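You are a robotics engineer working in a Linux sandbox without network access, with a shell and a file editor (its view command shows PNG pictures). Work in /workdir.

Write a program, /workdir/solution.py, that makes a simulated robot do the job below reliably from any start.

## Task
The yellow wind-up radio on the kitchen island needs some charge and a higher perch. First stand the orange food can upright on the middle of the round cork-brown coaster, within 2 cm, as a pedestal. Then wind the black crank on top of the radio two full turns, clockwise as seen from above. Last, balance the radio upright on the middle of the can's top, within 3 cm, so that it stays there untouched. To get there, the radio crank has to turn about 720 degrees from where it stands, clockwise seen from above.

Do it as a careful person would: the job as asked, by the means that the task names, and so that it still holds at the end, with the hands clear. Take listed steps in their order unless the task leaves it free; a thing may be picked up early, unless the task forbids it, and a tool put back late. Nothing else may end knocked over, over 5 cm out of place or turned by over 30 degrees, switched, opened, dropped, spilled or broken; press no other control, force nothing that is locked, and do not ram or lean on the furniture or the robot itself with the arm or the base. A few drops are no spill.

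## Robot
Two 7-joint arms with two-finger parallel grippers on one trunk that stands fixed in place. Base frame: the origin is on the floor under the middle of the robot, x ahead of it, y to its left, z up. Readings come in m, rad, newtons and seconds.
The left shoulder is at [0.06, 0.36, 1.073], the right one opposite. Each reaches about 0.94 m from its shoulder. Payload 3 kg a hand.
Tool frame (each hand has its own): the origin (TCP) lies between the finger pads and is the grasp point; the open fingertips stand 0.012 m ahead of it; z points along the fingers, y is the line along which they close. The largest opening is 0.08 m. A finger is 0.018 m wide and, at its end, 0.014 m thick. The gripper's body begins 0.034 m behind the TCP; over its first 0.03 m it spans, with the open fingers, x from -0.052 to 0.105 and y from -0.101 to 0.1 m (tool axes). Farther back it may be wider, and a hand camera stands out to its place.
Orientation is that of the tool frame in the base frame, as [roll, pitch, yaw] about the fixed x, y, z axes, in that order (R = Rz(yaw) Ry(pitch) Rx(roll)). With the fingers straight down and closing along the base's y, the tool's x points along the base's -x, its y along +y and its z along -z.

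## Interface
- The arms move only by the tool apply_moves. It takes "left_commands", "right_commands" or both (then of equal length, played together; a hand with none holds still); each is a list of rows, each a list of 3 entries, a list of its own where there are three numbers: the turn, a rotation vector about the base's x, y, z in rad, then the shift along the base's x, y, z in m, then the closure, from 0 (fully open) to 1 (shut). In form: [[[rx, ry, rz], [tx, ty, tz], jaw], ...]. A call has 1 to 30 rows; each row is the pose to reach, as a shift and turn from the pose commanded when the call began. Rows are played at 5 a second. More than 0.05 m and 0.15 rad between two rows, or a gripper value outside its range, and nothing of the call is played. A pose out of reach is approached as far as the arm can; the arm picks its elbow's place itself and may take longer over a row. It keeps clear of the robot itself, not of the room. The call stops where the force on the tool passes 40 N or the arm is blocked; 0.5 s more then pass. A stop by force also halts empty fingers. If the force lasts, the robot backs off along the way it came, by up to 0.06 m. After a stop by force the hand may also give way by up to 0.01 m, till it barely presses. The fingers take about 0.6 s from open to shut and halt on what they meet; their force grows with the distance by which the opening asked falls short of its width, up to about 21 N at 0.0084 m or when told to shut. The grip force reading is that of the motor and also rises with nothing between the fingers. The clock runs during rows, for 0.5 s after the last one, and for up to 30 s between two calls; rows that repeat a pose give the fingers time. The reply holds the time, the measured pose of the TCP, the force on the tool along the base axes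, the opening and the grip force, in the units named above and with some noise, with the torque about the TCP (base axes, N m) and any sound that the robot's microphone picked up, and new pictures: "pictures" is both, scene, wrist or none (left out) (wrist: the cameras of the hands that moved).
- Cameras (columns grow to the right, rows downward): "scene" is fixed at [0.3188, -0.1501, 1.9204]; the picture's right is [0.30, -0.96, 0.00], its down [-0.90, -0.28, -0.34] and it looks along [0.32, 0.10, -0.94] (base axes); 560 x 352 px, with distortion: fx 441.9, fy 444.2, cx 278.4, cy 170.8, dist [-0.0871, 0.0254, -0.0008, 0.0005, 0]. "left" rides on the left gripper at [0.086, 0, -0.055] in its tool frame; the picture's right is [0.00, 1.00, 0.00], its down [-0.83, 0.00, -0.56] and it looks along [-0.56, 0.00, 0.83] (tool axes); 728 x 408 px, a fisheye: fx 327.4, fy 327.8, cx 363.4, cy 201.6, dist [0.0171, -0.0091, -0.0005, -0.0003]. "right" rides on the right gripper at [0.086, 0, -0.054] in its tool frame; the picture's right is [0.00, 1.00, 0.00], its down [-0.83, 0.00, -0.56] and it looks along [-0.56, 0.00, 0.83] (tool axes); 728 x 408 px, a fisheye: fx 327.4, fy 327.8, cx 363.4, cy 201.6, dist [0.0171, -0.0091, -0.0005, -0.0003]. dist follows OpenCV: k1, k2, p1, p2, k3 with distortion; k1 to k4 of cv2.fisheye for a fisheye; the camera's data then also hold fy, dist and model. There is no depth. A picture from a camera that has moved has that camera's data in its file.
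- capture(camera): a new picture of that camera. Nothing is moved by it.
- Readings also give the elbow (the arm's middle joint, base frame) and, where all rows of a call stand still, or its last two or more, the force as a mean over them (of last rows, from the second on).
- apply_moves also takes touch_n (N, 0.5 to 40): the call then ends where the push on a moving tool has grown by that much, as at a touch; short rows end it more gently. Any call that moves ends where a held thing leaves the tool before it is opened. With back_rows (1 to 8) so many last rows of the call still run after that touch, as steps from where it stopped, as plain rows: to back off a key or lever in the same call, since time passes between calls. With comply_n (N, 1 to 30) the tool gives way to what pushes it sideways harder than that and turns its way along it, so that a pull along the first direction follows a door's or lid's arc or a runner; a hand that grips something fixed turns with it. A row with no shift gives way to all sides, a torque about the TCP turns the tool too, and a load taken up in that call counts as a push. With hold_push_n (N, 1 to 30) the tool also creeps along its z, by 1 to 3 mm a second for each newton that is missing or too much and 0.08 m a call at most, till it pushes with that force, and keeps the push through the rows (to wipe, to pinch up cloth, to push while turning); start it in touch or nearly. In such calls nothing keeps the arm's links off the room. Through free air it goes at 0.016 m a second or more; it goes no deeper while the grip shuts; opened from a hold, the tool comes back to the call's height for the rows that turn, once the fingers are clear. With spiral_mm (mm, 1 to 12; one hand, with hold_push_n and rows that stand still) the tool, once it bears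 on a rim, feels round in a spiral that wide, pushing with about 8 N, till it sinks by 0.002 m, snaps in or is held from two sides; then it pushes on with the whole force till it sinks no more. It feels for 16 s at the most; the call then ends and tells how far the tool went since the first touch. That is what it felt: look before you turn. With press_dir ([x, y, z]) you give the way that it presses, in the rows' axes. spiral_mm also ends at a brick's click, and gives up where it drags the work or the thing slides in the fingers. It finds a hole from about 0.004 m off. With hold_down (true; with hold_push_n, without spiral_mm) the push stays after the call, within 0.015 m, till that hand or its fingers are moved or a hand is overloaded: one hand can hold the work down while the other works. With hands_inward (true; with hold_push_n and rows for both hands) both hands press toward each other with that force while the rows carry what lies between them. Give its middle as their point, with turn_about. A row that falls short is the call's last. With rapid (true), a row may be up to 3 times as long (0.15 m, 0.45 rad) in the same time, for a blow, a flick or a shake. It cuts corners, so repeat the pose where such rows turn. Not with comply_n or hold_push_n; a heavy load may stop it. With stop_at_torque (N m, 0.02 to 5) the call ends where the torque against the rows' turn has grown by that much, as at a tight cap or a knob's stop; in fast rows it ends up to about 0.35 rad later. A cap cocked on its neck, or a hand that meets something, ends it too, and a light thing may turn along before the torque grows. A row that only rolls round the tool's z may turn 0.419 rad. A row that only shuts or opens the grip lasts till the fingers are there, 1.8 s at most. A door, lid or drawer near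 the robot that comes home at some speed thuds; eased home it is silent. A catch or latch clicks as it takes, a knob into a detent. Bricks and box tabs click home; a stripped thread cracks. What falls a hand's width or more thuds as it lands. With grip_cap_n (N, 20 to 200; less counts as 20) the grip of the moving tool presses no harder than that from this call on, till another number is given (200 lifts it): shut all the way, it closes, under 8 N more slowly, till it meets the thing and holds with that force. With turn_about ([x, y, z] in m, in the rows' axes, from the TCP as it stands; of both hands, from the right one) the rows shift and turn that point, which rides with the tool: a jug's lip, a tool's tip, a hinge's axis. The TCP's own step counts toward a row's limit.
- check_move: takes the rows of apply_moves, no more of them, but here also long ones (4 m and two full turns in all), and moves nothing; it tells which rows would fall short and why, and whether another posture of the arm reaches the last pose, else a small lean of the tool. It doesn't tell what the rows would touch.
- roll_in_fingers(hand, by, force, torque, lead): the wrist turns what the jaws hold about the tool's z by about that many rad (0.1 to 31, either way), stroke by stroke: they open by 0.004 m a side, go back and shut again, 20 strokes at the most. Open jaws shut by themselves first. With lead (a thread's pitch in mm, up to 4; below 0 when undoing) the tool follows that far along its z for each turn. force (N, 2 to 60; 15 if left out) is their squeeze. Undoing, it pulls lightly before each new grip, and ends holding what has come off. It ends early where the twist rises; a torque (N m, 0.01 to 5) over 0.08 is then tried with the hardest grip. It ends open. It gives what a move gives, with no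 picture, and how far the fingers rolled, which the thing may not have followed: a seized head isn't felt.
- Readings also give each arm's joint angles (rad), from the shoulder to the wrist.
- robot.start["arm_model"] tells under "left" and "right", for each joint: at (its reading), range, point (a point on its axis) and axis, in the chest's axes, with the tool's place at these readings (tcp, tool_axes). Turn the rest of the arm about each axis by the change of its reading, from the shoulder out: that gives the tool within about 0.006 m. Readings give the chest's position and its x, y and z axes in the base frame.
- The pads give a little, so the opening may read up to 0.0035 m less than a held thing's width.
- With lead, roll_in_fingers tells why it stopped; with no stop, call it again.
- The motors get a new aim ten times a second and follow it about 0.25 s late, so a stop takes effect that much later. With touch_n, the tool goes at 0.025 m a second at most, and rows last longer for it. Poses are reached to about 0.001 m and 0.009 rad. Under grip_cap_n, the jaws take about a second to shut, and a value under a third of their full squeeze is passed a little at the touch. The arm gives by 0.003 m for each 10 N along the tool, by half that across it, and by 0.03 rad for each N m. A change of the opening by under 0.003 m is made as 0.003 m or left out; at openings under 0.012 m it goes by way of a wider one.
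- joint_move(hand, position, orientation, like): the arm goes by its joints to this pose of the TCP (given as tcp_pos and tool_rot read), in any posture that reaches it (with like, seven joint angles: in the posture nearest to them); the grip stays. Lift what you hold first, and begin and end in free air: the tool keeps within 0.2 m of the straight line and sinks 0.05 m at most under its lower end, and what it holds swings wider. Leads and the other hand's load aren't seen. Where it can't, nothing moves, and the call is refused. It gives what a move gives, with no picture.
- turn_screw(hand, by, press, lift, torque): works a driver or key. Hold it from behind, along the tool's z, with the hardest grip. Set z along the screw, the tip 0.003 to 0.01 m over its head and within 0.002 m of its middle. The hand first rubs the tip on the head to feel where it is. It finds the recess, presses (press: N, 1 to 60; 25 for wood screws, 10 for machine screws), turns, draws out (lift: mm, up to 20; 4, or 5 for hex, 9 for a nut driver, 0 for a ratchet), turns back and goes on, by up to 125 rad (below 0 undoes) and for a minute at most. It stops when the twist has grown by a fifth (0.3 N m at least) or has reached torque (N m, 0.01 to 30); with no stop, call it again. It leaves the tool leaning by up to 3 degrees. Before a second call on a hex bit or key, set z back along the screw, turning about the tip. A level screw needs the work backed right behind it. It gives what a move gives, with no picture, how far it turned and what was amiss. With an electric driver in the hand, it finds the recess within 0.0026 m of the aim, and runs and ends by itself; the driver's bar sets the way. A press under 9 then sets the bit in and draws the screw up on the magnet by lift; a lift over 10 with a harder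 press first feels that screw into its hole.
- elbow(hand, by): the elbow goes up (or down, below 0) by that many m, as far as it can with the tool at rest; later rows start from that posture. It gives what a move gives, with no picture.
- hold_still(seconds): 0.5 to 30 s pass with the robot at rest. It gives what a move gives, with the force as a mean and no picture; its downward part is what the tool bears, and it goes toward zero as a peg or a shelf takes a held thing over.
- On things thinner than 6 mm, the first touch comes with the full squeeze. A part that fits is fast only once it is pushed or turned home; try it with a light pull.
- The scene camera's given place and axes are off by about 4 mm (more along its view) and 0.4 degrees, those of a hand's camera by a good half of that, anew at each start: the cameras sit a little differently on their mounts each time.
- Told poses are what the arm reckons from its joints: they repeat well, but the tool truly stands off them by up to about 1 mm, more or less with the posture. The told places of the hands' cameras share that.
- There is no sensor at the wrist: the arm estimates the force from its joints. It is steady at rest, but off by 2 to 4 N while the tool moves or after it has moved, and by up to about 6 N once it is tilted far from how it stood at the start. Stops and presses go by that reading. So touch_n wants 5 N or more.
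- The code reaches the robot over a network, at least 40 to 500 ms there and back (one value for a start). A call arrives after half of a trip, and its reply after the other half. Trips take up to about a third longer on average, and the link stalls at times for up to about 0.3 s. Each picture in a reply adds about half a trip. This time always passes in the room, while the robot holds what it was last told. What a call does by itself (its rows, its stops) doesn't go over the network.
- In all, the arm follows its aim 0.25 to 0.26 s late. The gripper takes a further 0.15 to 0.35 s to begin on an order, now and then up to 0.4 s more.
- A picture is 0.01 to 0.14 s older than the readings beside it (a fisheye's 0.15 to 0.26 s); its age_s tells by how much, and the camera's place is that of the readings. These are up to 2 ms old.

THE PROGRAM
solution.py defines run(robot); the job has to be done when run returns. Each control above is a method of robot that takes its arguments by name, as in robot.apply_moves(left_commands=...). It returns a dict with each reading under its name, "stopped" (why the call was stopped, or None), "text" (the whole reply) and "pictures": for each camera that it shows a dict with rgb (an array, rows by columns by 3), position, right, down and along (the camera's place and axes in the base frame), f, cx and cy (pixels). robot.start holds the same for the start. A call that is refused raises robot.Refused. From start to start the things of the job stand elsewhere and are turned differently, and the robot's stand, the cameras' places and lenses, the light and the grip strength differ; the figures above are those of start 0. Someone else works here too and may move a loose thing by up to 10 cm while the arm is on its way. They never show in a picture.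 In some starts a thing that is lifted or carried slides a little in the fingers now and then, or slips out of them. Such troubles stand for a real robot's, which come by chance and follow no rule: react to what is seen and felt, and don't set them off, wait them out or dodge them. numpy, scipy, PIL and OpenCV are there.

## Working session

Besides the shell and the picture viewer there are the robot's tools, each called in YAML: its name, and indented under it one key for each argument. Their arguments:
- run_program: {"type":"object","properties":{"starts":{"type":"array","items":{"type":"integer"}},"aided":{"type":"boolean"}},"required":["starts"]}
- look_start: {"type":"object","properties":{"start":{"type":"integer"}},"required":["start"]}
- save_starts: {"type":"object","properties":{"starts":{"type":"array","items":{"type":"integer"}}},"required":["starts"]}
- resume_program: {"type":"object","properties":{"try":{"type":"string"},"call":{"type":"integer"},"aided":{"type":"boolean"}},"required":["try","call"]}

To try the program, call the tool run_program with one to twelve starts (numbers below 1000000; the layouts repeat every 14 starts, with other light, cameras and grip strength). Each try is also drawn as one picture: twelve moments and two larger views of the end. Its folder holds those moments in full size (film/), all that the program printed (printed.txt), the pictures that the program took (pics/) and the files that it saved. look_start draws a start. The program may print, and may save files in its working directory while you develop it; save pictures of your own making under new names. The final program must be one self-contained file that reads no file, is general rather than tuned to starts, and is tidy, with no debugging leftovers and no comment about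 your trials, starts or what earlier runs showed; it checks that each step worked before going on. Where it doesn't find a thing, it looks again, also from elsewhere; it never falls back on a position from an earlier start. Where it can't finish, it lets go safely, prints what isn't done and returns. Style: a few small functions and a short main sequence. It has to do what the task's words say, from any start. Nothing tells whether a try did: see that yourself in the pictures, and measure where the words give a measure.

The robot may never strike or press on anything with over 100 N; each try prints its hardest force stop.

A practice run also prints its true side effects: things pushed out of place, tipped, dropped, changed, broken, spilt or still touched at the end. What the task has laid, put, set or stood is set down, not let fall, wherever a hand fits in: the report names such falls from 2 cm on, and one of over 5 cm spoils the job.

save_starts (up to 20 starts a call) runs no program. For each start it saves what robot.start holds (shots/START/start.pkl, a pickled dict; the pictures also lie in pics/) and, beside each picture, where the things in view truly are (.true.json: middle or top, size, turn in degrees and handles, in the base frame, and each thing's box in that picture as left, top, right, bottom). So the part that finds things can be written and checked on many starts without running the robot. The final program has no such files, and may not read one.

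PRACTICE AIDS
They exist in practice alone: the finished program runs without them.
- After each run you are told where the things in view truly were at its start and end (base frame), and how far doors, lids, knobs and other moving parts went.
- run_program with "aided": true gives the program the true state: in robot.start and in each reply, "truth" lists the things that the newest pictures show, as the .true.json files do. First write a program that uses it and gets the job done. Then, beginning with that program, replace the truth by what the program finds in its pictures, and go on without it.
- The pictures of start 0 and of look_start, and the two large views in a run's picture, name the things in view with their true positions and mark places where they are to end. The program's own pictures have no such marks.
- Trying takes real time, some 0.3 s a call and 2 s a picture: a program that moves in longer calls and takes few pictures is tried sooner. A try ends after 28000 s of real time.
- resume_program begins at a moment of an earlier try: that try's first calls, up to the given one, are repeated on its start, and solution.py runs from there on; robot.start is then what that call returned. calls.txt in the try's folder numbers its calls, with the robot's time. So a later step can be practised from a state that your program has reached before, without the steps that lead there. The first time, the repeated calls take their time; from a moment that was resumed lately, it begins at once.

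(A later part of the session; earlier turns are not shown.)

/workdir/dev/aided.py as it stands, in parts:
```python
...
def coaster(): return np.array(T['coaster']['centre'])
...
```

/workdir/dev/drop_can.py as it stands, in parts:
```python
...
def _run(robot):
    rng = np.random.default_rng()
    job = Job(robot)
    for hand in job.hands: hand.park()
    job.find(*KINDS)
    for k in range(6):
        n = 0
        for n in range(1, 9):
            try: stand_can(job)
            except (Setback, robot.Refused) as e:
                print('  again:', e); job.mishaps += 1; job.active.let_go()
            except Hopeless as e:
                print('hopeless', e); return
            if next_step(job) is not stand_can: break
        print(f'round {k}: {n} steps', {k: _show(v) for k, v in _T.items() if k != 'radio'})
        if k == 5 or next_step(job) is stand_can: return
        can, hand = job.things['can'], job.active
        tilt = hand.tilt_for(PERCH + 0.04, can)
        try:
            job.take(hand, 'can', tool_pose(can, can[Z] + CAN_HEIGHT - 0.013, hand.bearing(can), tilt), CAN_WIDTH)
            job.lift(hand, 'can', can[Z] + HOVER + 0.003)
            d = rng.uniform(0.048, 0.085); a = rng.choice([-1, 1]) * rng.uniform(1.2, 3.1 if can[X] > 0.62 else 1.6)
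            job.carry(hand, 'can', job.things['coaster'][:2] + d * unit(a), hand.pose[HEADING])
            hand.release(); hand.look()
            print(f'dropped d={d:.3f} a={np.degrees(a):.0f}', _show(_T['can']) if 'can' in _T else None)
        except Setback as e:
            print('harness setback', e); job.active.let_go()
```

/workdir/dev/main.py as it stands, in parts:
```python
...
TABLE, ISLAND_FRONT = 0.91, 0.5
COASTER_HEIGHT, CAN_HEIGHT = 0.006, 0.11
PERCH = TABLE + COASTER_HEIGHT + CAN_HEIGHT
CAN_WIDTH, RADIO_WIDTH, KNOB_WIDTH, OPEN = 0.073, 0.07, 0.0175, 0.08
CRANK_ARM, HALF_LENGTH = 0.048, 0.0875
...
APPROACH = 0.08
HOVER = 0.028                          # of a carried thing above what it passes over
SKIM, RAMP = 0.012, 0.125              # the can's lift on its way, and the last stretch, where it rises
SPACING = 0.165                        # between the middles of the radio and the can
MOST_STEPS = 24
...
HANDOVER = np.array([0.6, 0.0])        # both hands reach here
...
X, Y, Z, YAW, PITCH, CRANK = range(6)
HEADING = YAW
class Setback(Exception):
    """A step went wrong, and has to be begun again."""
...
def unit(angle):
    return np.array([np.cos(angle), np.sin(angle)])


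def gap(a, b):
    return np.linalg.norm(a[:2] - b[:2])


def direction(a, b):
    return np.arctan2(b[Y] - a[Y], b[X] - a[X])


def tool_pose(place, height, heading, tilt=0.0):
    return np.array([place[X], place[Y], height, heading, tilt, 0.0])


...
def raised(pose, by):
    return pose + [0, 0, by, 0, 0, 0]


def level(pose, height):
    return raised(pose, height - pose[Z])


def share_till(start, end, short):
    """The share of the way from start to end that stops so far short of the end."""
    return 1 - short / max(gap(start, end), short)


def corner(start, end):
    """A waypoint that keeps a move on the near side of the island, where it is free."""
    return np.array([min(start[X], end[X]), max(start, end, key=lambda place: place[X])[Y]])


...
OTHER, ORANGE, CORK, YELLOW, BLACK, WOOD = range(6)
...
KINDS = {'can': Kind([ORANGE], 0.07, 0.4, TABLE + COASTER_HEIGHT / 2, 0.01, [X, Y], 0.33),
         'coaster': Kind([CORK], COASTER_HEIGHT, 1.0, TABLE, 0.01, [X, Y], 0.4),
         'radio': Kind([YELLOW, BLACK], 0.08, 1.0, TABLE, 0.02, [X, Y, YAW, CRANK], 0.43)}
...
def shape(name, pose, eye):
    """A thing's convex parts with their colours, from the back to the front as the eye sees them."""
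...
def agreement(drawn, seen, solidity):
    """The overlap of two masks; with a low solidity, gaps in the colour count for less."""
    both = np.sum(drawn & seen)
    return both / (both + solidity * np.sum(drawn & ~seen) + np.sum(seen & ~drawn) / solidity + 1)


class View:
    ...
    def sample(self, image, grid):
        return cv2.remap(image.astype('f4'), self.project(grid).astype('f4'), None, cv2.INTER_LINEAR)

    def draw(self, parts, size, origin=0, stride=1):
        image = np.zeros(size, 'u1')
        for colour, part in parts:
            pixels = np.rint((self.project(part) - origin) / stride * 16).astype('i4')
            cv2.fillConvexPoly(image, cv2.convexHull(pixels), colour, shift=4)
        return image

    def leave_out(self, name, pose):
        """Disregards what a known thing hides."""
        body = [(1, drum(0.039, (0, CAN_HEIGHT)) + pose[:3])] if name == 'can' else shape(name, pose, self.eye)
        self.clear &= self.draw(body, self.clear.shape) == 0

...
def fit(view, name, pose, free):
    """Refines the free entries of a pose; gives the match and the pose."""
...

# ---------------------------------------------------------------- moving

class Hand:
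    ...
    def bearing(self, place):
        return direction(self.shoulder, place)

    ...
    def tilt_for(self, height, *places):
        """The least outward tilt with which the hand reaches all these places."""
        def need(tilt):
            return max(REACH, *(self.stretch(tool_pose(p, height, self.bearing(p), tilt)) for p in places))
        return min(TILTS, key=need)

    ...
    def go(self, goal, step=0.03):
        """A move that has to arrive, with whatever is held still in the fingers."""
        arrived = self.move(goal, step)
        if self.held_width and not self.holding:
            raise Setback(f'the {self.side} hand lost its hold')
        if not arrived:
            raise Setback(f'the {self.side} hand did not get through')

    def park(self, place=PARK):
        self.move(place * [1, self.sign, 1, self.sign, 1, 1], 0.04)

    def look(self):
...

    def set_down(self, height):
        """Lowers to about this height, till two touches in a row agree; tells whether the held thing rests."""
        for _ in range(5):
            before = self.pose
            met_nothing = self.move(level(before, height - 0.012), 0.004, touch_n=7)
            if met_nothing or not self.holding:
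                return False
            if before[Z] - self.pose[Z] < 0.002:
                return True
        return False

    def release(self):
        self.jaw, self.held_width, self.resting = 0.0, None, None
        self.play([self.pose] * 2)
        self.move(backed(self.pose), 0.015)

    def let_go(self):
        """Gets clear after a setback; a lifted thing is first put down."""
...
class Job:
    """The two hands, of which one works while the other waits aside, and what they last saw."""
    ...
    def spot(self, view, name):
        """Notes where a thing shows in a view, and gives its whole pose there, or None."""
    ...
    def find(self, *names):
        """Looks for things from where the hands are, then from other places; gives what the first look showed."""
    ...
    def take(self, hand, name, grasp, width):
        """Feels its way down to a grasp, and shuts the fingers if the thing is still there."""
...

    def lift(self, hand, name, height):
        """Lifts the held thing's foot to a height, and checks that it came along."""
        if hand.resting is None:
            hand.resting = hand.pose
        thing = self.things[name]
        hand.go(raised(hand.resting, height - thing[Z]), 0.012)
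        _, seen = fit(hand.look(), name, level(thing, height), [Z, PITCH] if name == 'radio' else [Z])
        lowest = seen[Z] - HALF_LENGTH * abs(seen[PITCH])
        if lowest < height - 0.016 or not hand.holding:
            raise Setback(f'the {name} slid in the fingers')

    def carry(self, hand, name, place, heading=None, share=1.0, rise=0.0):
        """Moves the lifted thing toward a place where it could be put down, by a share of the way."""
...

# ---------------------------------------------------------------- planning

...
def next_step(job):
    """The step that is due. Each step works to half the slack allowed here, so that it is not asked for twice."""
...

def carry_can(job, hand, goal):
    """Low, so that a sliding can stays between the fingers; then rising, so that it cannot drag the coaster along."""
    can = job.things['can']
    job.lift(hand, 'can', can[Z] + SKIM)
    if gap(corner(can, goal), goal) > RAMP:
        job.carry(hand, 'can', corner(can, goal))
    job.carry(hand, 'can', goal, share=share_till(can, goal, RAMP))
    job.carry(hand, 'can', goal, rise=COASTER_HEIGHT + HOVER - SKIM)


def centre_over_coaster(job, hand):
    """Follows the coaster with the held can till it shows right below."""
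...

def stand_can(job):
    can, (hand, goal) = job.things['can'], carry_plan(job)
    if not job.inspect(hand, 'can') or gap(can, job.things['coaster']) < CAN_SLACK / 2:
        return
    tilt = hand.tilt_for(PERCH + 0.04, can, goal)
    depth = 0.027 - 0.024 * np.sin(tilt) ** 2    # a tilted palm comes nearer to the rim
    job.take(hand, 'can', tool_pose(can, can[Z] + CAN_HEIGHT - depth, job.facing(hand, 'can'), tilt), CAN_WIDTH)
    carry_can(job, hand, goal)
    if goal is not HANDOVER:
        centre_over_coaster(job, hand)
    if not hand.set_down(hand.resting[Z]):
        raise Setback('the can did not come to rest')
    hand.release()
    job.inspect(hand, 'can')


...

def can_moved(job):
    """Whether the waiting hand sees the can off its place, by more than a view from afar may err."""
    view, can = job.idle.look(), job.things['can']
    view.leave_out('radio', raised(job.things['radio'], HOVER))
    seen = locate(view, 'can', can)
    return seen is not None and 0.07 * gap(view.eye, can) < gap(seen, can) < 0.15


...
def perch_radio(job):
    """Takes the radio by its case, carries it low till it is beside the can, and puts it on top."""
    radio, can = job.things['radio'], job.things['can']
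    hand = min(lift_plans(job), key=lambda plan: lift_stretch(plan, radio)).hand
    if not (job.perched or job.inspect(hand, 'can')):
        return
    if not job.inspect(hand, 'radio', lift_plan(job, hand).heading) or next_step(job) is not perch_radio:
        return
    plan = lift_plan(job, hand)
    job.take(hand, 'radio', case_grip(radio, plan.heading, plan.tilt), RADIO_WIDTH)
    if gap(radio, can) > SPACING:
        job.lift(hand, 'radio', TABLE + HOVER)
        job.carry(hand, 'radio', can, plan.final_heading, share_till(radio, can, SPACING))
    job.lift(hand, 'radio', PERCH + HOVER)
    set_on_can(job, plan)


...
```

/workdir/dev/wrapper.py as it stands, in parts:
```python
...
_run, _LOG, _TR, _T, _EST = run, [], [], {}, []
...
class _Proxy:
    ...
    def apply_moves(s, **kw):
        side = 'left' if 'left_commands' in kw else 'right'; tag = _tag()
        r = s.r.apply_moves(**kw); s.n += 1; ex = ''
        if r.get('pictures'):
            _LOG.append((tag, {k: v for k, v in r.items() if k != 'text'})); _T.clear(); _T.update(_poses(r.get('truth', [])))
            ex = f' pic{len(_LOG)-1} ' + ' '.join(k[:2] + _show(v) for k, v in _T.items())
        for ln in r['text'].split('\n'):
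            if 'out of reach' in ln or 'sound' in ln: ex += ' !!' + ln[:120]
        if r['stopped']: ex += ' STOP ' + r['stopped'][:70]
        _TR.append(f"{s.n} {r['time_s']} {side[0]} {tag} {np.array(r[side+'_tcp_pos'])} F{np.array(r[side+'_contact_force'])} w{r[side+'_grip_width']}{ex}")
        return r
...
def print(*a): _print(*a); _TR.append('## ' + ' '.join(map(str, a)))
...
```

```bash
cd /workdir && for f in runs/016_start8 runs/017_start305; do echo $f; grep -v '^ ' $f/trace.txt | sed -n 9,24p | cut -c1-250; done
```

```text
runs/016_start8
9 18.7 l stand_can/take [0.616 0.141 0.995] F[-2.2 -1.2 -1.4] w0.0799
10 19.6 l stand_can/take/look [0.616 0.141 0.995] F[-2.4 -1.1 -1.5] w0.0799 pic3 ca[0.617 0.140 0.910 0 0 0] co[0.708 0.346 0.910 0 0 0] ra[0.804 -0.131 0.910 -90 0 -0]
11 21.3 l stand_can/take/grip [0.616 0.141 0.995] F[-2.  -2.  -1.1] w0.074
12 22.6 l stand_can/lift/go [0.616 0.14  1.031] F[ 0.3 -2.  -2. ] w0.0718
13 23.4 l stand_can/lift/look [0.616 0.14  1.031] F[-0.3 -0.4 -1. ] w0.0716 pic4 ca[0.615 0.140 0.910 0 0 0] co[0.708 0.346 0.910 0 0 0] ra[0.804 -0.131 0.910 -90 0 -0]
## Trying again: the can slid in the fingers
14 24.5 l let_go [0.615 0.141 1.031] F[ 0.3 -2.4 -1.9] w0.0716
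15 25.7 l let_go/set_down [0.615 0.141 1.031] F[ 0.  -0.2 -4.1] w0.0716 STOP stopped in row 3 (left hand): the force on the tool changed by as much
16 27.0 l let_go/release [0.615 0.141 1.031] F[ 0.4 -0.3 -1.9] w0.0799
17 28.9 l let_go/release [0.615 0.141 1.111] F[-2.3  1.1 -3.7] w0.0799
18 29.8 l stand_can/inspect [0.597 0.148 1.122] F[-0.3  1.5 -1.9] w0.0799
19 30.7 l stand_can/inspect/find/look [0.597 0.148 1.123] F[-1.1  1.5 -0.5] w0.0799 pic5 ca[0.614 0.141 0.910 0 0 0] co[0.708 0.346 0.910 0 0 0] ra[0.804 -0.131 0.910 -90 0 -0]
20 32.0 l stand_can/take/go [0.612 0.142 1.076] F[-0.2  1.7  0. ] w0.0799
21 36.1 l stand_can/take [0.613 0.142 0.996] F[-1.2 -0.3 -1.3] w0.0799
22 37.1 l stand_can/take/look [0.613 0.142 0.996] F[-1.2 -0.4 -1.3] w0.0799 pic6 ca[0.614 0.141 0.910 0 0 0] co[0.708 0.346 0.910 0 0 0] ra[0.804 -0.131 0.910 -90 0 -0]
23 38.8 l stand_can/take/grip [0.613 0.142 0.996] F[-0.9 -0.2 -0.5] w0.0722
runs/017_start305
9 21.0 r stand_can/take/grip [ 0.746 -0.044  0.996] F[-1.8  0.8 -0.9] w0.074
10 22.2 r stand_can/lift/go [ 0.746 -0.043  1.029] F[ 0.2  1.4 -2. ] w0.0728
11 22.9 r stand_can/lift/look [ 0.746 -0.043  1.029] F[ 0.3  1.2 -2.1] w0.0728 pic3 ca[0.750 -0.042 0.910 0 0 0] co[0.650 0.133 0.910 0 0 0] ra[0.861 -0.151 0.910 -90 0 -0]
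## Trying again: the can slid in the fingers
12 23.8 r let_go [ 0.746 -0.044  1.029] F[-0.4  2.2 -2. ] w0.0728
13 25.0 r let_go/set_down [ 0.746 -0.044  1.029] F[-0.7  2.3 -2.1] w0.0728 STOP stopped in row 3 (right hand): the force on the tool changed by as muc
14 26.4 r let_go/release [ 0.746 -0.044  1.029] F[-0.7  2.  -2.1] w0.0801
15 28.1 r let_go/release [ 0.739 -0.047  1.109] F[-3.   0.7  0.4] w0.0801
16 29.1 r stand_can/inspect [ 0.721 -0.04   1.123] F[-0.6  1.9 -0.7] w0.0801
17 29.9 r stand_can/inspect/find/look [ 0.721 -0.04   1.123] F[-0.6  1.6 -0.4] w0.0801 pic4 ca[0.750 -0.042 0.910 0 0 0] co[0.650 0.133 0.910 0 0 0] ra[0.861 -0.151 0.910 -90 0 -0]
18 31.0 r stand_can/take/go [ 0.742 -0.047  1.077] F[-1.1  1.2 -0.3] w0.0801
19 35.0 r stand_can/take [ 0.747 -0.043  0.996] F[-1.1  1.8  0.5] w0.0801
20 35.8 r stand_can/take/look [ 0.748 -0.043  0.996] F[-1.1  1.8  0.7] w0.0801 pic5 ca[0.750 -0.042 0.910 0 0 0] co[0.650 0.133 0.910 0 0 0] ra[0.861 -0.151 0.910 -90 0 -0]
21 37.3 r stand_can/take/grip [ 0.748 -0.043  0.995] F[-0.2  1.2  0. ] w0.0734
22 38.4 r stand_can/lift/go [ 0.747 -0.043  1.028] F[-2.4  0.6 -7.1] w0.0734
23 39.2 r stand_can/lift/look [ 0.748 -0.043  1.029] F[-2.7  0.6 -6.9] w0.0734 pic6 ca[0.750 -0.042 0.944 0 0 0] co[0.650 0.133 0.910 0 0 0] ra[0.861 -0.151 0.910 -90 0 -0]
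```

```bash
cd /workdir && cp dev/main.py dev/main_v6.py && python - <<'E'
s=open('dev/main.py').read()
def rep(a,b):
    global s
    assert s.count(a)==1,(s.count(a),a); s=s.replace(a,b)
rep('''HOVER = 0.028                          # of a carried thing above what it passes over
SKIM, RAMP = 0.012, 0.125              # the can's lift on its way, and the last stretch, where it rises
''','''HOVER, SKIM = 0.028, 0.018             # how far the radio and the can are lifted to be carried
NEAR, HOP = 0.11, 0.022                # this near to the coaster, the can goes in hops of this length
''')
rep('''# ---------------------------------------------------------------- moving
''','''def sinking(before, after, can):
    """How far the can's label has slid down between two views of the hand that holds it."""
    angles = direction(can, before.eye) + np.linspace(-0.9, 0.9, 50)
    wall = can[:3] + [[[*CAN_WIDTH / 2 * unit(a), z] for a in angles] for z in np.linspace(0.01, CAN_HEIGHT, 80)]
    label, orange = before.sample(before.colours == ORANGE, wall), after.colours == ORANGE
    return min(np.arange(0, 0.04, 0.002), key=lambda by: np.abs(before.sample(orange, wall - [0, 0, by]) - label).sum())


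# ---------------------------------------------------------------- moving
''')
rep('''    def set_down(self, height):
''','''    def lift(self, by):
        """Brings the held thing this far above the place where it was taken."""
        if self.resting is None:
            self.resting = self.pose
        self.go(raised(self.resting, by), 0.012)

    def set_down(self, height):
''')
a=s.index("    def lift(self, hand, name, height):"); b=s.index("# ---------------------------------------------------------------- planning")
s=s[:a]+'''    def carry(self, hand, name, place, heading=None, share=1.0, step=0.018):
        """Moves the lifted thing toward a place where it could be put down, by a share of the way."""
        start, thing = hand.pose, self.things[name]
        heading = hand.bearing(place) if heading is None else heading
        way = share * np.r_[place[:2] - thing[:2], 0, heading - start[HEADING], 0, 0]
        hand.go(start + way, step)
        thing += way
        hand.resting += way


'''+s[b:]
a=s.index("def carry_can(job, hand, goal):"); b=s.index("def stand_can(job):")
s=s[:a]+'''def spot_coaster_below(job, view):
    view.leave_out('can', raised(job.things['can'], SKIM))
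    if job.spot(view, 'coaster') is None and job.spot(job.idle.look(), 'coaster') is None:
        raise Setback('the coaster is out of sight')


def carry_can(job, hand, goal):
    """Low, so that a can that slides stays between the fingers; at last in hops, so that it cannot shove the coaster."""
    can = job.things['can']
    gripped, origin = hand.look(), can.copy()
    hand.lift(SKIM)
    if gap(corner(can, goal), goal) > NEAR:
        job.carry(hand, 'can', corner(can, goal))
    job.carry(hand, 'can', goal, share=share_till(can, goal, NEAR))
    for _ in range(14):
        view = hand.look()
        if sinking(gripped, view, origin) > 0.007 or not hand.holding:
            raise Setback('the can slid in the fingers')
        if gap(can, goal) < 0.003 and goal is not HANDOVER:
            spot_coaster_below(job, view)
        if gap(can, goal) < 0.003:
            return
        job.carry(hand, 'can', goal, share=min(1, HOP / gap(can, goal)), step=0.008)


'''+s[b:]
rep('''    if goal is not HANDOVER:
        centre_over_coaster(job, hand)
''','')
rep('''def can_moved(job):''','''def lift_radio(job, hand, height):
    """Lifts the radio's foot to a height, and checks that it came along."""
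    radio = job.things['radio']
    hand.lift(height - radio[Z])
    _, seen = fit(hand.look(), 'radio', level(radio, height), [Z, PITCH])
    if seen[Z] - HALF_LENGTH * abs(seen[PITCH]) < height - 0.016 or not hand.holding:
        raise Setback('the radio slid in the fingers')


def can_moved(job):''')
rep("job.lift(hand, 'radio', TABLE + HOVER)","lift_radio(job, hand, TABLE + HOVER)")
rep("job.lift(hand, 'radio', PERCH + HOVER)","lift_radio(job, hand, PERCH + HOVER)")
open('dev/main.py','w').write(s)
E
cat > dev/slip_can.py <<'E'


# ======== harness: loosens the grip for a moment while the can is carried; then puts the can elsewhere ========
_sinking = sinking
def sinking(before, after, can):
    s = _sinking(before, after, can)
    m = before.draw(shape('can', can, before.eye), before.clear.shape) > 0
    iou = agreement((before.colours == ORANGE) & m, (after.colours == ORANGE) & m, 1)
    _TR.append(f"      SINK {s*1e3:.0f} iou {iou:.2f} foot {1e3*(_T['can'][2]-TABLE) if 'can' in _T else -99:.0f} loose {_L['did']}")
    return s
_L = {'did': 0}
class _Loose:
    def __init__(s, r): s.r, s.start, s.Refused, s.armed, s.rng = r, r.start, r.Refused, None, np.random.default_rng()
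    def apply_moves(s, **kw):
        rows = kw.get('left_commands') or kw.get('right_commands')
        f = _sys._getframe(1); names = []
        while f:
            names.append(f.f_code.co_name); f = f.f_back
        if 'grip' in names: _L['did'] = 0
        if s.armed is not None and 'carry_can' in names and 'go' in names and len(rows) >= 2:
            s.armed -= 1
            if s.armed < 0:
                k = s.rng.integers(0, len(rows) - 1); s.armed = None; _L['did'] = 1
                jaw = rows[0][2]
                for r in rows[k:k + 2]: r[2] = 0.02
                if rows[-1][2] != jaw: rows += [[rows[-1][0], rows[-1][1], jaw]] * 2
                _TR.append(f'## loosened at row {k} of {len(rows)}')
        return s.r.apply_moves(**kw)
def _run(robot):
    robot = _Loose(robot); rng = robot.rng
    job = Job(robot)
    for hand in job.hands: hand.park()
    job.find(*KINDS)
    home = job.things['can'].copy()
    for k in range(5):
        robot.armed = a = int(rng.integers(0, 7)); c0 = job.things['coaster'].copy()
        for n in range(1, 7):
            try: stand_can(job)
            except (Setback, robot.Refused) as e:
                print('  again:', e); job.mishaps += 1; job.active.let_go()
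            except Hopeless as e:
                print('hopeless', e); return
            if next_step(job) is not stand_can: break
        print(f"round {k} (call {a}): {n} steps, coaster moved {1e3*gap(c0, job.things['coaster']):.0f} mm, can off {1e3*gap(_T['can'], _T['coaster']) if 'can' in _T and 'coaster' in _T else -1:.0f} mm")
        robot.armed = None
        if k == 4 or next_step(job) is stand_can: return
        can, hand = job.things['can'], job.active
        tilt = hand.tilt_for(PERCH + 0.04, can, home)
        try:
            job.take(hand, 'can', tool_pose(can, can[Z] + CAN_HEIGHT - 0.027 + 0.024 * np.sin(tilt) ** 2, hand.bearing(can), tilt), CAN_WIDTH)
            hand.lift(0.008)
            job.carry(hand, 'can', home + np.r_[rng.uniform(-.02, .02, 2), 0, 0, 0, 0])
            hand.set_down(hand.resting[Z] - 0.003); hand.release()
        except Setback as e:
            print('harness setback', e); job.active.let_go()
E
awk 'length>120{print FILENAME": "FNR": "length}' dev/main.py; cat dev/main.py dev/wrapper.py dev/slip_can.py > solution.py && python -c "import solution"
```

```text
dev/main.py: 582: 121
```

run_program:
  starts: [308,310,311,317]
  aided: true

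```text
start 308: the program ran to its end; ended at 441 s after 271 calls; force stops 0; side effects: none; picture: runs/040_start308/film.png
truly, at the start (base frame, m): peaches can middle [0.592, -0.059, 0.965], turned 148.0 degrees; coaster middle [0.726, 0.085, 0.913], turned -170.0 degrees; radio crank middle [0.77, -0.227, 1.021], turned to -0.0 degrees (shut 0.0, open 360.0); crank weather radio middle [0.77, -0.193, 0.958], turned -90.0 degrees
truly, at the end (base frame, m): peaches can middle [0.726, 0.086, 0.971], turned 75.0 degrees; coaster middle [0.728, 0.086, 0.913], turned -169.0 degrees; radio crank middle [0.77, -0.227, 1.021], turned to -0.0 degrees (shut 0.0, open 360.0); crank weather radio middle [0.77, -0.193, 0.958], turned -90.0 degrees; cereal bowl middle [0.88, 0.05, 0.941], turned 180.0 degrees; white paper bag middle [0.94, 0.24, 0.999]; radio switch middle [0.726, -0.187, 0.943], turned to -0.0 degrees (shut 0.0, open 30.0); radio band dial middle [0.726, -0.235, 0.94], turned to 0.0 degrees (shut 0.0, open 120.0); island right drawer middle [0.736, -0.039, 0.744], slid to 0.0 (shut 0.0, open 0.39)
truly, parts that move: radio crank turns from 0 (shut) to 360 (open) degrees: -0 at the start, -0 to -0 on the way, -0 at the end; radio switch turns from 0 (shut) to 30 (open) degrees: -0 at the start, -0 to -0 on the way, -0 at the end; radio band dial turns from 0 (shut) to 120 (open) degrees: 0 at the start, 0 to 0 on the way, 0 at the end; island right drawer slides from 0 (shut) to 390 (open) mm: 0 at the start, 0 to 0 on the way, 0 at the end; island middle top drawer slides from 0 (shut) to 390 (open) mm: 0 at the start, 0 to 0 on the way, 0 at the end
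  again: the can slid in the fingers
round 0 (call 4): 2 steps, coaster moved 8 mm, can off 9 mm
  again: the can slid in the fingers
round 1 (call 0): 2 steps, coaster moved 0 mm, can off 1 mm
  again: the can slid in the fingers
round 2 (call 3): 2 steps, coaster moved 0 mm, can off 1 mm
  again: the left hand lost its hold
round 3 (call 4): 3 steps, coaster moved 2 mm, can off 0 mm
  again: the can slid in the fingers
round 4 (call 1): 2 steps, coaster moved 0 mm, can off 2 mm

start 310: the program ran to its end; ended at 556 s after 298 calls; force stops 0; side effects: none; picture: runs/040_start310/film.png
truly, at the start (base frame, m): peaches can middle [0.615, -0.154, 0.965], turned -7.0 degrees; coaster middle [0.608, 0.022, 0.913], turned 152.0 degrees; radio crank middle [0.764, -0.267, 1.021], turned to -0.0 degrees (shut 0.0, open 360.0); crank weather radio middle [0.764, -0.233, 0.958], turned -90.0 degrees; radio switch middle [0.72, -0.227, 0.943], turned to -0.0 degrees (shut 0.0, open 30.0)
truly, at the end (base frame, m): peaches can middle [0.611, 0.038, 0.971], turned 94.0 degrees; coaster middle [0.605, 0.031, 0.913], turned 152.0 degrees; radio crank middle [0.764, -0.267, 1.021], turned to -0.0 degrees (shut 0.0, open 360.0); crank weather radio middle [0.764, -0.233, 0.958], turned -90.0 degrees; radio switch middle [0.72, -0.227, 0.943], turned to -0.0 degrees (shut 0.0, open 30.0); cereal bowl middle [0.88, 0.05, 0.941], turned 180.0 degrees; radio band dial middle [0.72, -0.275, 0.94], turned to 0.0 degrees (shut 0.0, open 120.0); island right drawer middle [0.736, -0.038, 0.744], slid to 0.0 (shut 0.0, open 0.39)
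truly, parts that move: radio crank turns from 0 (shut) to 360 (open) degrees: -0 at the start, -0 to -0 on the way, -0 at the end; radio switch turns from 0 (shut) to 30 (open) degrees: -0 at the start, -0 to -0 on the way, -0 at the end; radio band dial turns from 0 (shut) to 120 (open) degrees: 0 at the start, 0 to 0 on the way, 0 at the end; island right drawer slides from 0 (shut) to 390 (open) mm: 0 at the start, 0 to 0 on the way, 0 at the end; island middle top drawer slides from 0 (shut) to 390 (open) mm: 0 at the start, 0 to 0 on the way, 0 at the end
  again: the can slid in the fingers
  again: the right hand lost its hold
round 0 (call 5): 4 steps, coaster moved 5 mm, can off 1 mm
  again: the can slid in the fingers
round 1 (call 4): 2 steps, coaster moved 1 mm, can off 1 mm
  again: the can slid in the fingers
round 2 (call 6): 2 steps, coaster moved 1 mm, can off 2 mm
  again: the can slid in the fingers
round 3 (call 5): 2 steps, coaster moved 1 mm, can off 2 mm
  again: the can slid in the fingers
round 4 (call 4): 2 steps, coaster moved 6 mm, can off 9 mm

start 311: the program ran to its end; ended at 509 s after 301 calls; force stops 0; side effects: none; picture: runs/040_start311/film.png
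truly, at the start (base frame, m): peaches can middle [0.655, -0.134, 0.965], turned 54.0 degrees; coaster middle [0.758, 0.254, 0.913], turned 156.0 degrees; radio crank middle [0.767, -0.255, 1.021], turned to -0.0 degrees (shut 0.0, open 360.0); crank weather radio middle [0.767, -0.221, 0.958], turned -90.0 degrees; radio band dial middle [0.723, -0.263, 0.94], turned to 0.0 degrees (shut 0.0, open 120.0); radio switch middle [0.723, -0.215, 0.943], turned to -0.0 degrees (shut 0.0, open 30.0); white paper bag middle [0.94, 0.24, 0.999]; cereal bowl middle [0.88, 0.05, 0.941], turned 180.0 degrees
truly, at the end (base frame, m): peaches can middle [0.756, 0.256, 0.971], turned -167.0 degrees; coaster middle [0.756, 0.256, 0.913], turned 157.0 degrees; radio crank middle [0.767, -0.255, 1.021], turned to -0.0 degrees (shut 0.0, open 360.0); crank weather radio middle [0.767, -0.221, 0.958], turned -90.0 degrees; white paper bag middle [0.94, 0.242, 0.999]; kitchen scale tare button middle [0.803, 0.518, 0.941], slid to -0.0 (shut 0.0, open 0.002); cereal bowl middle [0.88, 0.05, 0.941], turned 180.0 degrees; island middle top drawer middle [0.736, 0.365, 0.744], slid to 0.0 (shut 0.0, open 0.39); kitchen scale middle [0.88, 0.57, 0.925], turned -90.0 degrees
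truly, parts that move: radio crank turns from 0 (shut) to 360 (open) degrees: -0 at the start, -0 to -0 on the way, -0 at the end; radio band dial turns from 0 (shut) to 120 (open) degrees: 0 at the start, 0 to 0 on the way, 0 at the end; radio switch turns from 0 (shut) to 30 (open) degrees: -0 at the start, -0 to -0 on the way, -0 at the end; island right drawer slides from 0 (shut) to 390 (open) mm: 0 at the start, 0 to 0 on the way, 0 at the end; island middle top drawer slides from 0 (shut) to 390 (open) mm: 0 at the start, 0 to 0 on the way, 0 at the end; kitchen scale tare button slides from 0 (shut) to 2 (open) mm: -0 at the start, -0 to -0 on the way, -0 at the end
  again: the fingers did not get around the can
  again: the can slid in the fingers
round 0 (call 6): 3 steps, coaster moved 4 mm, can off 4 mm
  again: the can slid in the fingers
  again: the can slid in the fingers
  again: the can slid in the fingers
round 1 (call 3): 3 steps, coaster moved 4 mm, can off 13 mm
  again: the can slid in the fingers
  again: the left hand lost its hold
round 2 (call 5): 4 steps, coaster moved 7 mm, can off 1 mm
  again: the can slid in the fingers
round 3 (call 6): 1 steps, coaster moved 0 mm, can off 1 mm
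  again: the can slid in the fingers
round 4 (call 3): 3 steps, coaster moved 3 mm, can off 0 mm

start 317: the program ran to its end; ended at 434 s after 269 calls; force stops 0; side effects: none; picture: runs/040_start317/film.png
truly, at the start (base frame, m): peaches can middle [0.706, -0.041, 0.965], turned -1.0 degrees; coaster middle [0.61, 0.099, 0.913], turned -81.0 degrees; radio crank middle [0.881, -0.153, 1.021], turned to -0.0 degrees (shut 0.0, open 360.0); crank weather radio middle [0.881, -0.119, 0.958], turned -90.0 degrees; radio band dial middle [0.837, -0.161, 0.94], turned to 0.0 degrees (shut 0.0, open 120.0)
truly, at the end (base frame, m): peaches can middle [0.608, 0.1, 0.971], turned -144.0 degrees; coaster middle [0.61, 0.098, 0.913], turned -81.0 degrees; radio crank middle [0.881, -0.153, 1.021], turned to -0.0 degrees (shut 0.0, open 360.0); crank weather radio middle [0.881, -0.119, 0.958], turned -90.0 degrees; cereal bowl middle [0.88, 0.1, 0.941], turned 180.0 degrees; radio switch middle [0.837, -0.113, 0.943], turned to -0.0 degrees (shut 0.0, open 30.0); radio band dial middle [0.837, -0.161, 0.94], turned to 0.0 degrees (shut 0.0, open 120.0); island right drawer middle [0.736, 0.012, 0.744], slid to 0.0 (shut 0.0, open 0.39); white paper bag middle [0.94, 0.29, 0.999]
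truly, parts that move: radio crank turns from 0 (shut) to 360 (open) degrees: -0 at the start, -0 to -0 on the way, -0 at the end; radio band dial turns from 0 (shut) to 120 (open) degrees: 0 at the start, 0 to 0 on the way, 0 at the end; radio switch turns from 0 (shut) to 30 (open) degrees: -0 at the start, -0 to -0 on the way, -0 at the end; island right drawer slides from 0 (shut) to 390 (open) mm: 0 at the start, 0 to 0 on the way, 0 at the end
  again: the fingers did not get around the can
  again: the can slid in the fingers
round 0 (call 2): 4 steps, coaster moved 4 mm, can off 2 mm
  again: the can slid in the fingers
round 1 (call 0): 2 steps, coaster moved 1 mm, can off 3 mm
  again: the can slid in the fingers
round 2 (call 3): 2 steps, coaster moved 1 mm, can off 2 mm
  again: the can slid in the fingers
round 3 (call 6): 2 steps, coaster moved 0 mm, can off 1 mm
  again: the can slid in the fingers
round 4 (call 5): 2 steps, coaster moved 1 mm, can off 3 mm
```

```bash
cd /workdir && cat runs/040_*/trace.txt | grep SINK | awk '{print "loose",$8,"sink",$2,"foot",$6}' | sort -k2,2 -k4,4n -k6,6n | uniq -c; echo; cat runs/040_*/trace.txt | grep SINK | awk '$8==0{print $4}' | sort -n | head -8 | tr '\n' ' '; echo; cat runs/040_*/trace.txt | grep SINK | awk '$8==1{print $4}' | sort -n | tr '\n' ' '; echo; awk '/round 0/{p=1} /round 2/{p=0} p' runs/040_start311/trace.txt | grep -E 'SINK|##|pic|STOP' | sed 's/ra\[.*//; s/F\[[^]]*\]//; s/stand_can/SC/' | cut -c1-170
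```

```text
      1 loose 0 sink 0 foot 15
     10 loose 0 sink 0 foot 16
     51 loose 0 sink 0 foot 17
     51 loose 0 sink 0 foot 18
     13 loose 0 sink 0 foot 23
     12 loose 0 sink 0 foot 24
      4 loose 0 sink 2 foot 15
      1 loose 0 sink 2 foot 16
      1 loose 0 sink 10 foot -1
      1 loose 0 sink 14 foot 0
      1 loose 0 sink 26 foot 0
      1 loose 0 sink 28 foot 6
      2 loose 1 sink 14 foot 0
      2 loose 1 sink 14 foot 6
      1 loose 1 sink 16 foot 6
      1 loose 1 sink 18 foot 0
      2 loose 1 sink 18 foot 6
      2 loose 1 sink 20 foot 0
      1 loose 1 sink 20 foot 6
      1 loose 1 sink 22 foot 0
      1 loose 1 sink 26 foot 6
      1 loose 1 sink 34 foot 0
      1 loose 1 sink 38 foot -1
      2 loose 1 sink 38 foot 0

0.26 0.32 0.44 0.50 0.64 0.87 0.87 0.87 
0.11 0.13 0.14 0.16 0.16 0.17 0.18 0.20 0.25 0.28 0.38 0.44 0.44 0.46 0.51 0.52 0.53 
## round 0 (call 6): 3 steps, coaster moved 4 mm, can off 4 mm
39 68.6 l _run/take/look/apply_moves [0.754 0.254 0.996]  w0.08 pic12 ca[0.754 0.254 0.916 0 0 0] co[0.758 0.255 0.910 0 0 0] 
43 78.8 l _run/set_down/apply_moves [ 0.643 -0.138  0.99 ]  w0.0734 STOP stopped in row 6 (left hand): the force on the tool changed by as much
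44 80.3 l _run/set_down/apply_moves [ 0.643 -0.138  0.99 ]  w0.0734 STOP stopped in row 3 (left hand): the force on the tool changed by as much
48 86.2 l _run/SC/inspect/find/look/apply_moves [ 0.607 -0.102  1.123]  w0.08 pic13 ca[0.643 -0.138 0.910 0 0 0] co[0.758 0.255 0.910 0 0 0] 
51 93.0 l _run/SC/take/look/apply_moves [ 0.641 -0.137  0.996]  w0.08 pic14 ca[0.643 -0.138 0.910 0 0 0] co[0.758 0.255 0.910 0 0 0] 
53 95.7 l _run/SC/carry_can/look/apply_moves [ 0.641 -0.136  0.996]  w0.0739 pic15 ca[0.643 -0.138 0.910 0 0 0] co[0.758 0.255 0.910 0 0 0] 
57 104.2 l _run/SC/carry_can/look/apply_moves [0.647 0.254 1.015]  w0.073 pic16 ca[0.654 0.250 0.909 0 3 0] co[0.758 0.255 0.910 0 0 0] 
      SINK 10 iou 0.50 foot -1 loose 0
##   again: the can slid in the fingers
59 106.7 l _run/let_go/set_down/apply_moves [0.647 0.255 1.015]  w0.0728 STOP stopped in row 3 (left hand): the force on the tool changed by as much
63 112.7 l _run/SC/inspect/find/look/apply_moves [0.597 0.249 1.123]  w0.08 pic17 ca[0.654 0.250 0.910 0 0 0] co[0.758 0.255 0.910 0 0 0] 
64 114.0 r _run/SC/inspect/find/look/apply_moves [ 0.44  -0.409  1.3  ]  w0.08 pic18 ca[0.654 0.250 0.910 0 0 0] co[0.758 0.255 0.910 0 0 0] 
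67 120.8 l _run/SC/take/look/apply_moves [0.652 0.25  0.997]  w0.08 pic19 ca[0.654 0.250 0.910 0 0 0] co[0.758 0.255 0.910 0 0 0] 
69 123.6 l _run/SC/carry_can/look/apply_moves [0.652 0.25  0.997]  w0.0738 pic20 ca[0.654 0.250 0.910 0 0 0] co[0.758 0.255 0.910 0 0 0] 
72 127.0 l _run/SC/carry_can/look/apply_moves [0.652 0.25  1.014]  w0.0738 pic21 ca[0.654 0.251 0.928 0 0 0] co[0.758 0.255 0.910 0 0 0] 
      SINK 0 iou 1.00 foot 18 loose 0
## loosened at row 1 of 5
74 130.6 l _run/SC/carry_can/look/apply_moves [0.674 0.251 1.014]  w0.0738 pic22 ca[0.666 0.251 0.910 0 0 0] co[0.758 0.255 0.910 0 0 0] 
      SINK 38 iou 0.17 foot 0 loose 1
##   again: the can slid in the fingers
76 133.2 l _run/let_go/set_down/apply_moves [0.674 0.25  1.014]  w0.0738 STOP stopped in row 3 (left hand): the force on the tool changed by as much
80 140.4 l _run/SC/inspect/find/look/apply_moves [0.624 0.258 1.123]  w0.08 pic23 ca[0.666 0.250 0.910 0 0 0] co[0.758 0.255 0.910 0 0 0] 
81 141.7 r _run/SC/inspect/find/look/apply_moves [ 0.44  -0.409  1.3  ]  w0.08 pic24 ca[0.666 0.250 0.910 0 0 0] co[0.758 0.255 0.910 0 0 0] 
84 148.6 l _run/SC/take/look/apply_moves [0.663 0.25  0.997]  w0.08 pic25 ca[0.666 0.250 0.910 0 0 0] co[0.758 0.255 0.910 0 0 0] 
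86 151.4 l _run/SC/carry_can/look/apply_moves [0.663 0.25  0.996]  w0.0733 pic26 ca[0.666 0.250 0.910 0 0 0] co[0.758 0.255 0.910 0 0 0] 
89 154.8 l _run/SC/carry_can/look/apply_moves [0.662 0.251 1.014]  w0.0733 pic27 ca[0.666 0.251 0.927 0 0 0] co[0.758 0.255 0.910 0 0 0] 
      SINK 0 iou 1.00 foot 17 loose 0
91 157.5 l _run/SC/carry_can/look/apply_moves [0.685 0.252 1.014]  w0.0733 pic28 ca[0.688 0.252 0.927 0 0 0] co[0.758 0.255 0.910 0 0 0] 
      SINK 0 iou 1.00 foot 17 loose 0
93 160.1 l _run/SC/carry_can/look/apply_moves [0.707 0.253 1.014]  w0.0733 pic29 ca[0.710 0.253 0.927 0 0 0] co[0.758 0.255 0.910 0 0 0] 
      SINK 0 iou 1.00 foot 17 loose 0
95 162.8 l _run/SC/carry_can/look/apply_moves [0.729 0.254 1.014]  w0.0733 pic30 ca[0.732 0.254 0.927 0 0 0] co[0.758 0.255 0.910 0 0 0] 
      SINK 0 iou 1.00 foot 17 loose 0
97 165.5 l _run/SC/carry_can/look/apply_moves [0.751 0.255 1.015]  w0.0734 pic31 ca[0.745 0.256 0.916 0 0 0] co[0.758 0.255 0.910 0 0 0] 
      SINK 28 iou 0.32 foot 6 loose 0
##   again: the can slid in the fingers
99 168.1 l _run/let_go/set_down/apply_moves [0.751 0.255 1.015]  w0.0734 STOP stopped in row 3 (left hand): the force on the tool changed by as much
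## round 1 (call 3): 3 steps, coaster moved 4 mm, can off 13 mm
104 177.8 l _run/take/look/apply_moves [0.75  0.254 0.996]  w0.08 pic32 ca[0.746 0.256 0.916 0 0 0] co[0.758 0.255 0.910 0 0 0] 
108 188.1 l _run/set_down/apply_moves [ 0.642 -0.129  0.991]  w0.0734 STOP stopped in row 6 (left hand): the force on the tool changed by as much
109 189.5 l _run/set_down/apply_moves [ 0.642 -0.129  0.991]  w0.0734 STOP stopped in row 3 (left hand): the force on the tool changed by as much
113 195.6 l _run/SC/inspect/find/look/apply_moves [ 0.61  -0.09   1.122]  w0.08 pic33 ca[0.639 -0.125 0.910 0 0 0] co[0.758 0.255 0.910 0 0 0] 
116 202.3 l _run/SC/take/look/apply_moves [ 0.636 -0.123  0.997]  w0.08 pic34 ca[0.639 -0.125 0.910 0 0 0] co[0.758 0.255 0.910 0 0 0] 
118 205.3 l _run/SC/carry_can/look/apply_moves [ 0.636 -0.123  0.996]  w0.0728 pic35 ca[0.639 -0.125 0.910 0 0 0] co[0.758 0.255 0.910 0 0 0] 
122 213.6 l _run/SC/carry_can/look/apply_moves [0.646 0.255 1.016]  w0.0722 pic36 ca[0.652 0.254 0.910 0 0 0] co[0.758 0.255 0.910 0 0 0] 
      SINK 14 iou 0.44 foot 0 loose 0
##   again: the can slid in the fingers
124 216.2 l _run/let_go/set_down/apply_moves [0.647 0.254 1.016]  w0.0722 STOP stopped in row 3 (left hand): the force on the tool changed by as much
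128 222.0 l _run/SC/inspect/find/look/apply_moves [0.597 0.249 1.122]  w0.08 pic37 ca[0.652 0.254 0.910 0 0 0] co[0.758 0.255 0.910 0 0 0] 
129 223.3 r _run/SC/inspect/find/look/apply_moves [ 0.44  -0.409  1.3  ]  w0.08 pic38 ca[0.652 0.254 0.910 0 0 0] co[0.758 0.255 0.910 0 0 0] 
132 230.2 l _run/SC/take/look/apply_moves [0.649 0.253 0.996]  w0.08 pic39 ca[0.652 0.254 0.910 0 0 0] co[0.758 0.255 0.910 0 0 0] 
134 233.0 l _run/SC/carry_can/look/apply_moves [0.649 0.253 0.996]  w0.0738 pic40 ca[0.652 0.254 0.910 0 0 0] co[0.758 0.255 0.910 0 0 0] 
137 236.4 l _run/SC/carry_can/look/apply_moves [0.649 0.254 1.014]  w0.0738 pic41 ca[0.652 0.254 0.928 0 0 0] co[0.758 0.255 0.910 0 0 0] 
      SINK 0 iou 1.00 foot 18 loose 0
139 239.0 l _run/SC/carry_can/look/apply_moves [0.671 0.254 1.014]  w0.0738 pic42 ca[0.674 0.255 0.928 0 0 0] co[0.758 0.255 0.910 0 0 0] 
      SINK 0 iou 1.00 foot 18 loose 0
141 241.6 l _run/SC/carry_can/look/apply_moves [0.693 0.255 1.014]  w0.0738 pic43 ca[0.696 0.255 0.927 0 0 0] co[0.758 0.255 0.910 0 0 0] 
      SINK 0 iou 1.00 foot 17 loose 0
## loosened at row 1 of 5
##   again: the left hand lost its hold
146 250.3 l _run/SC/inspect/find/look/apply_moves [0.643 0.258 1.123]  w0.0798 pic44 ca[0.697 0.255 0.910 0 8 0] co[0.758 0.255 0.910 0 0 0] 
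147 251.6 r _run/SC/inspect/find/look/apply_moves [ 0.44  -0.409  1.3  ]  w0.08 pic45 ca[0.697 0.255 0.910 0 8 0] co[0.758 0.255 0.910 0 0 0] 
150 258.4 l _run/SC/take/look/apply_moves [0.688 0.254 0.996]  w0.0798 pic46 ca[0.697 0.255 0.910 0 8 0] co[0.758 0.255 0.910 0 0 0] 
152 261.3 l _run/SC/carry_can/look/apply_moves [0.688 0.254 0.996]  w0.0741 pic47 ca[0.697 0.255 0.909 0 8 0] co[0.758 0.255 0.910 0 0 0] 
155 264.7 l _run/SC/carry_can/look/apply_moves [0.687 0.254 1.014]  w0.0741 pic48 ca[0.697 0.254 0.927 0 8 0] co[0.758 0.255 0.910 0 0 0] 
      SINK 0 iou 1.00 foot 17 loose 0
157 267.3 l _run/SC/carry_can/look/apply_moves [0.709 0.255 1.014]  w0.0739 pic49 ca[0.719 0.254 0.927 0 8 0] co[0.758 0.255 0.910 0 0 0] 
      SINK 0 iou 0.92 foot 17 loose 0
159 269.9 l _run/SC/carry_can/look/apply_moves [0.731 0.255 1.014]  w0.0739 pic50 ca[0.740 0.254 0.927 0 8 0] co[0.758 0.255 0.910 0 0 0] 
      SINK 0 iou 0.92 foot 17 loose 0
161 272.6 l _run/SC/carry_can/look/apply_moves [0.75  0.255 1.014]  w0.0739 pic51 ca[0.760 0.254 0.927 0 8 0] co[0.758 0.255 0.910 0 0 0] 
      SINK 0 iou 0.92 foot 17 loose 0
163 274.9 l _run/SC/carry_can/look/apply_moves [0.756 0.254 1.014]  w0.0739 pic52 ca[0.766 0.253 0.927 0 8 0] co[0.758 0.255 0.910 0 0 0] 
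      SINK 0 iou 0.92 foot 17 loose 0
164 277.0 l _run/SC/set_down/apply_moves [0.757 0.254 1.003]  w0.0739 STOP stopped in row 5 (left hand): the force on the tool changed by as much
165 278.4 l _run/SC/set_down/apply_moves [0.758 0.254 1.002]  w0.0739 STOP stopped in row 3 (left hand): the force on the tool changed by as much
169 284.3 l _run/SC/inspect/find/look/apply_moves [0.708 0.266 1.123]  w0.08 pic53 ca[0.785 0.243 0.916 0 0 0] co[0.759 0.254 0.910 0 0 0] 
171 286.8 l _run/SC/inspect/find/look/apply_moves [0.739 0.26  1.123]  w0.08 pic54 ca[0.785 0.243 0.916 0 0 0] co[0.759 0.254 0.910 0 0 0] 
174 293.7 l _run/SC/take/look/apply_moves [0.784 0.241 0.996]  w0.08 pic55 ca[0.785 0.243 0.916 0 0 0] co[0.759 0.254 0.910 0 0 0] 
176 296.5 l _run/SC/carry_can/look/apply_moves [0.784 0.241 0.996]  w0.0726 pic56 ca[0.784 0.242 0.916 0 0 0] co[0.759 0.254 0.910 0 0 0] 
179 299.9 l _run/SC/carry_can/look/apply_moves [0.784 0.241 1.014]  w0.0726 pic57 ca[0.784 0.242 0.933 0 0 0] co[0.759 0.254 0.910 0 0 0] 
      SINK 0 iou 1.00 foot 23 loose 0
181 302.5 l _run/SC/carry_can/look/apply_moves [0.764 0.251 1.014]  w0.0726 pic58 ca[0.764 0.251 0.934 0 0 0] co[0.759 0.254 0.910 0 0 0] 
      SINK 0 iou 1.00 foot 24 loose 0
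183 304.7 l _run/SC/carry_can/look/apply_moves [0.758 0.254 1.014]  w0.0726 pic59 ca[0.757 0.255 0.933 0 0 0] co[0.759 0.254 0.910 0 0 0] 
      SINK 0 iou 1.00 foot 23 loose 0
184 307.2 l _run/SC/set_down/apply_moves [0.758 0.254 0.996]  w0.0726 STOP stopped in row 7 (left hand): the force on the tool changed by as much
185 308.6 l _run/SC/set_down/apply_moves [0.758 0.254 0.996]  w0.0725 STOP stopped in row 3 (left hand): the force on the tool changed by as much
189 314.5 l _run/SC/inspect/find/look/apply_moves [0.711 0.273 1.123]  w0.08 pic60 ca[0.758 0.254 0.916 0 0 0] co[0.759 0.254 0.910 0 0 0] 
```

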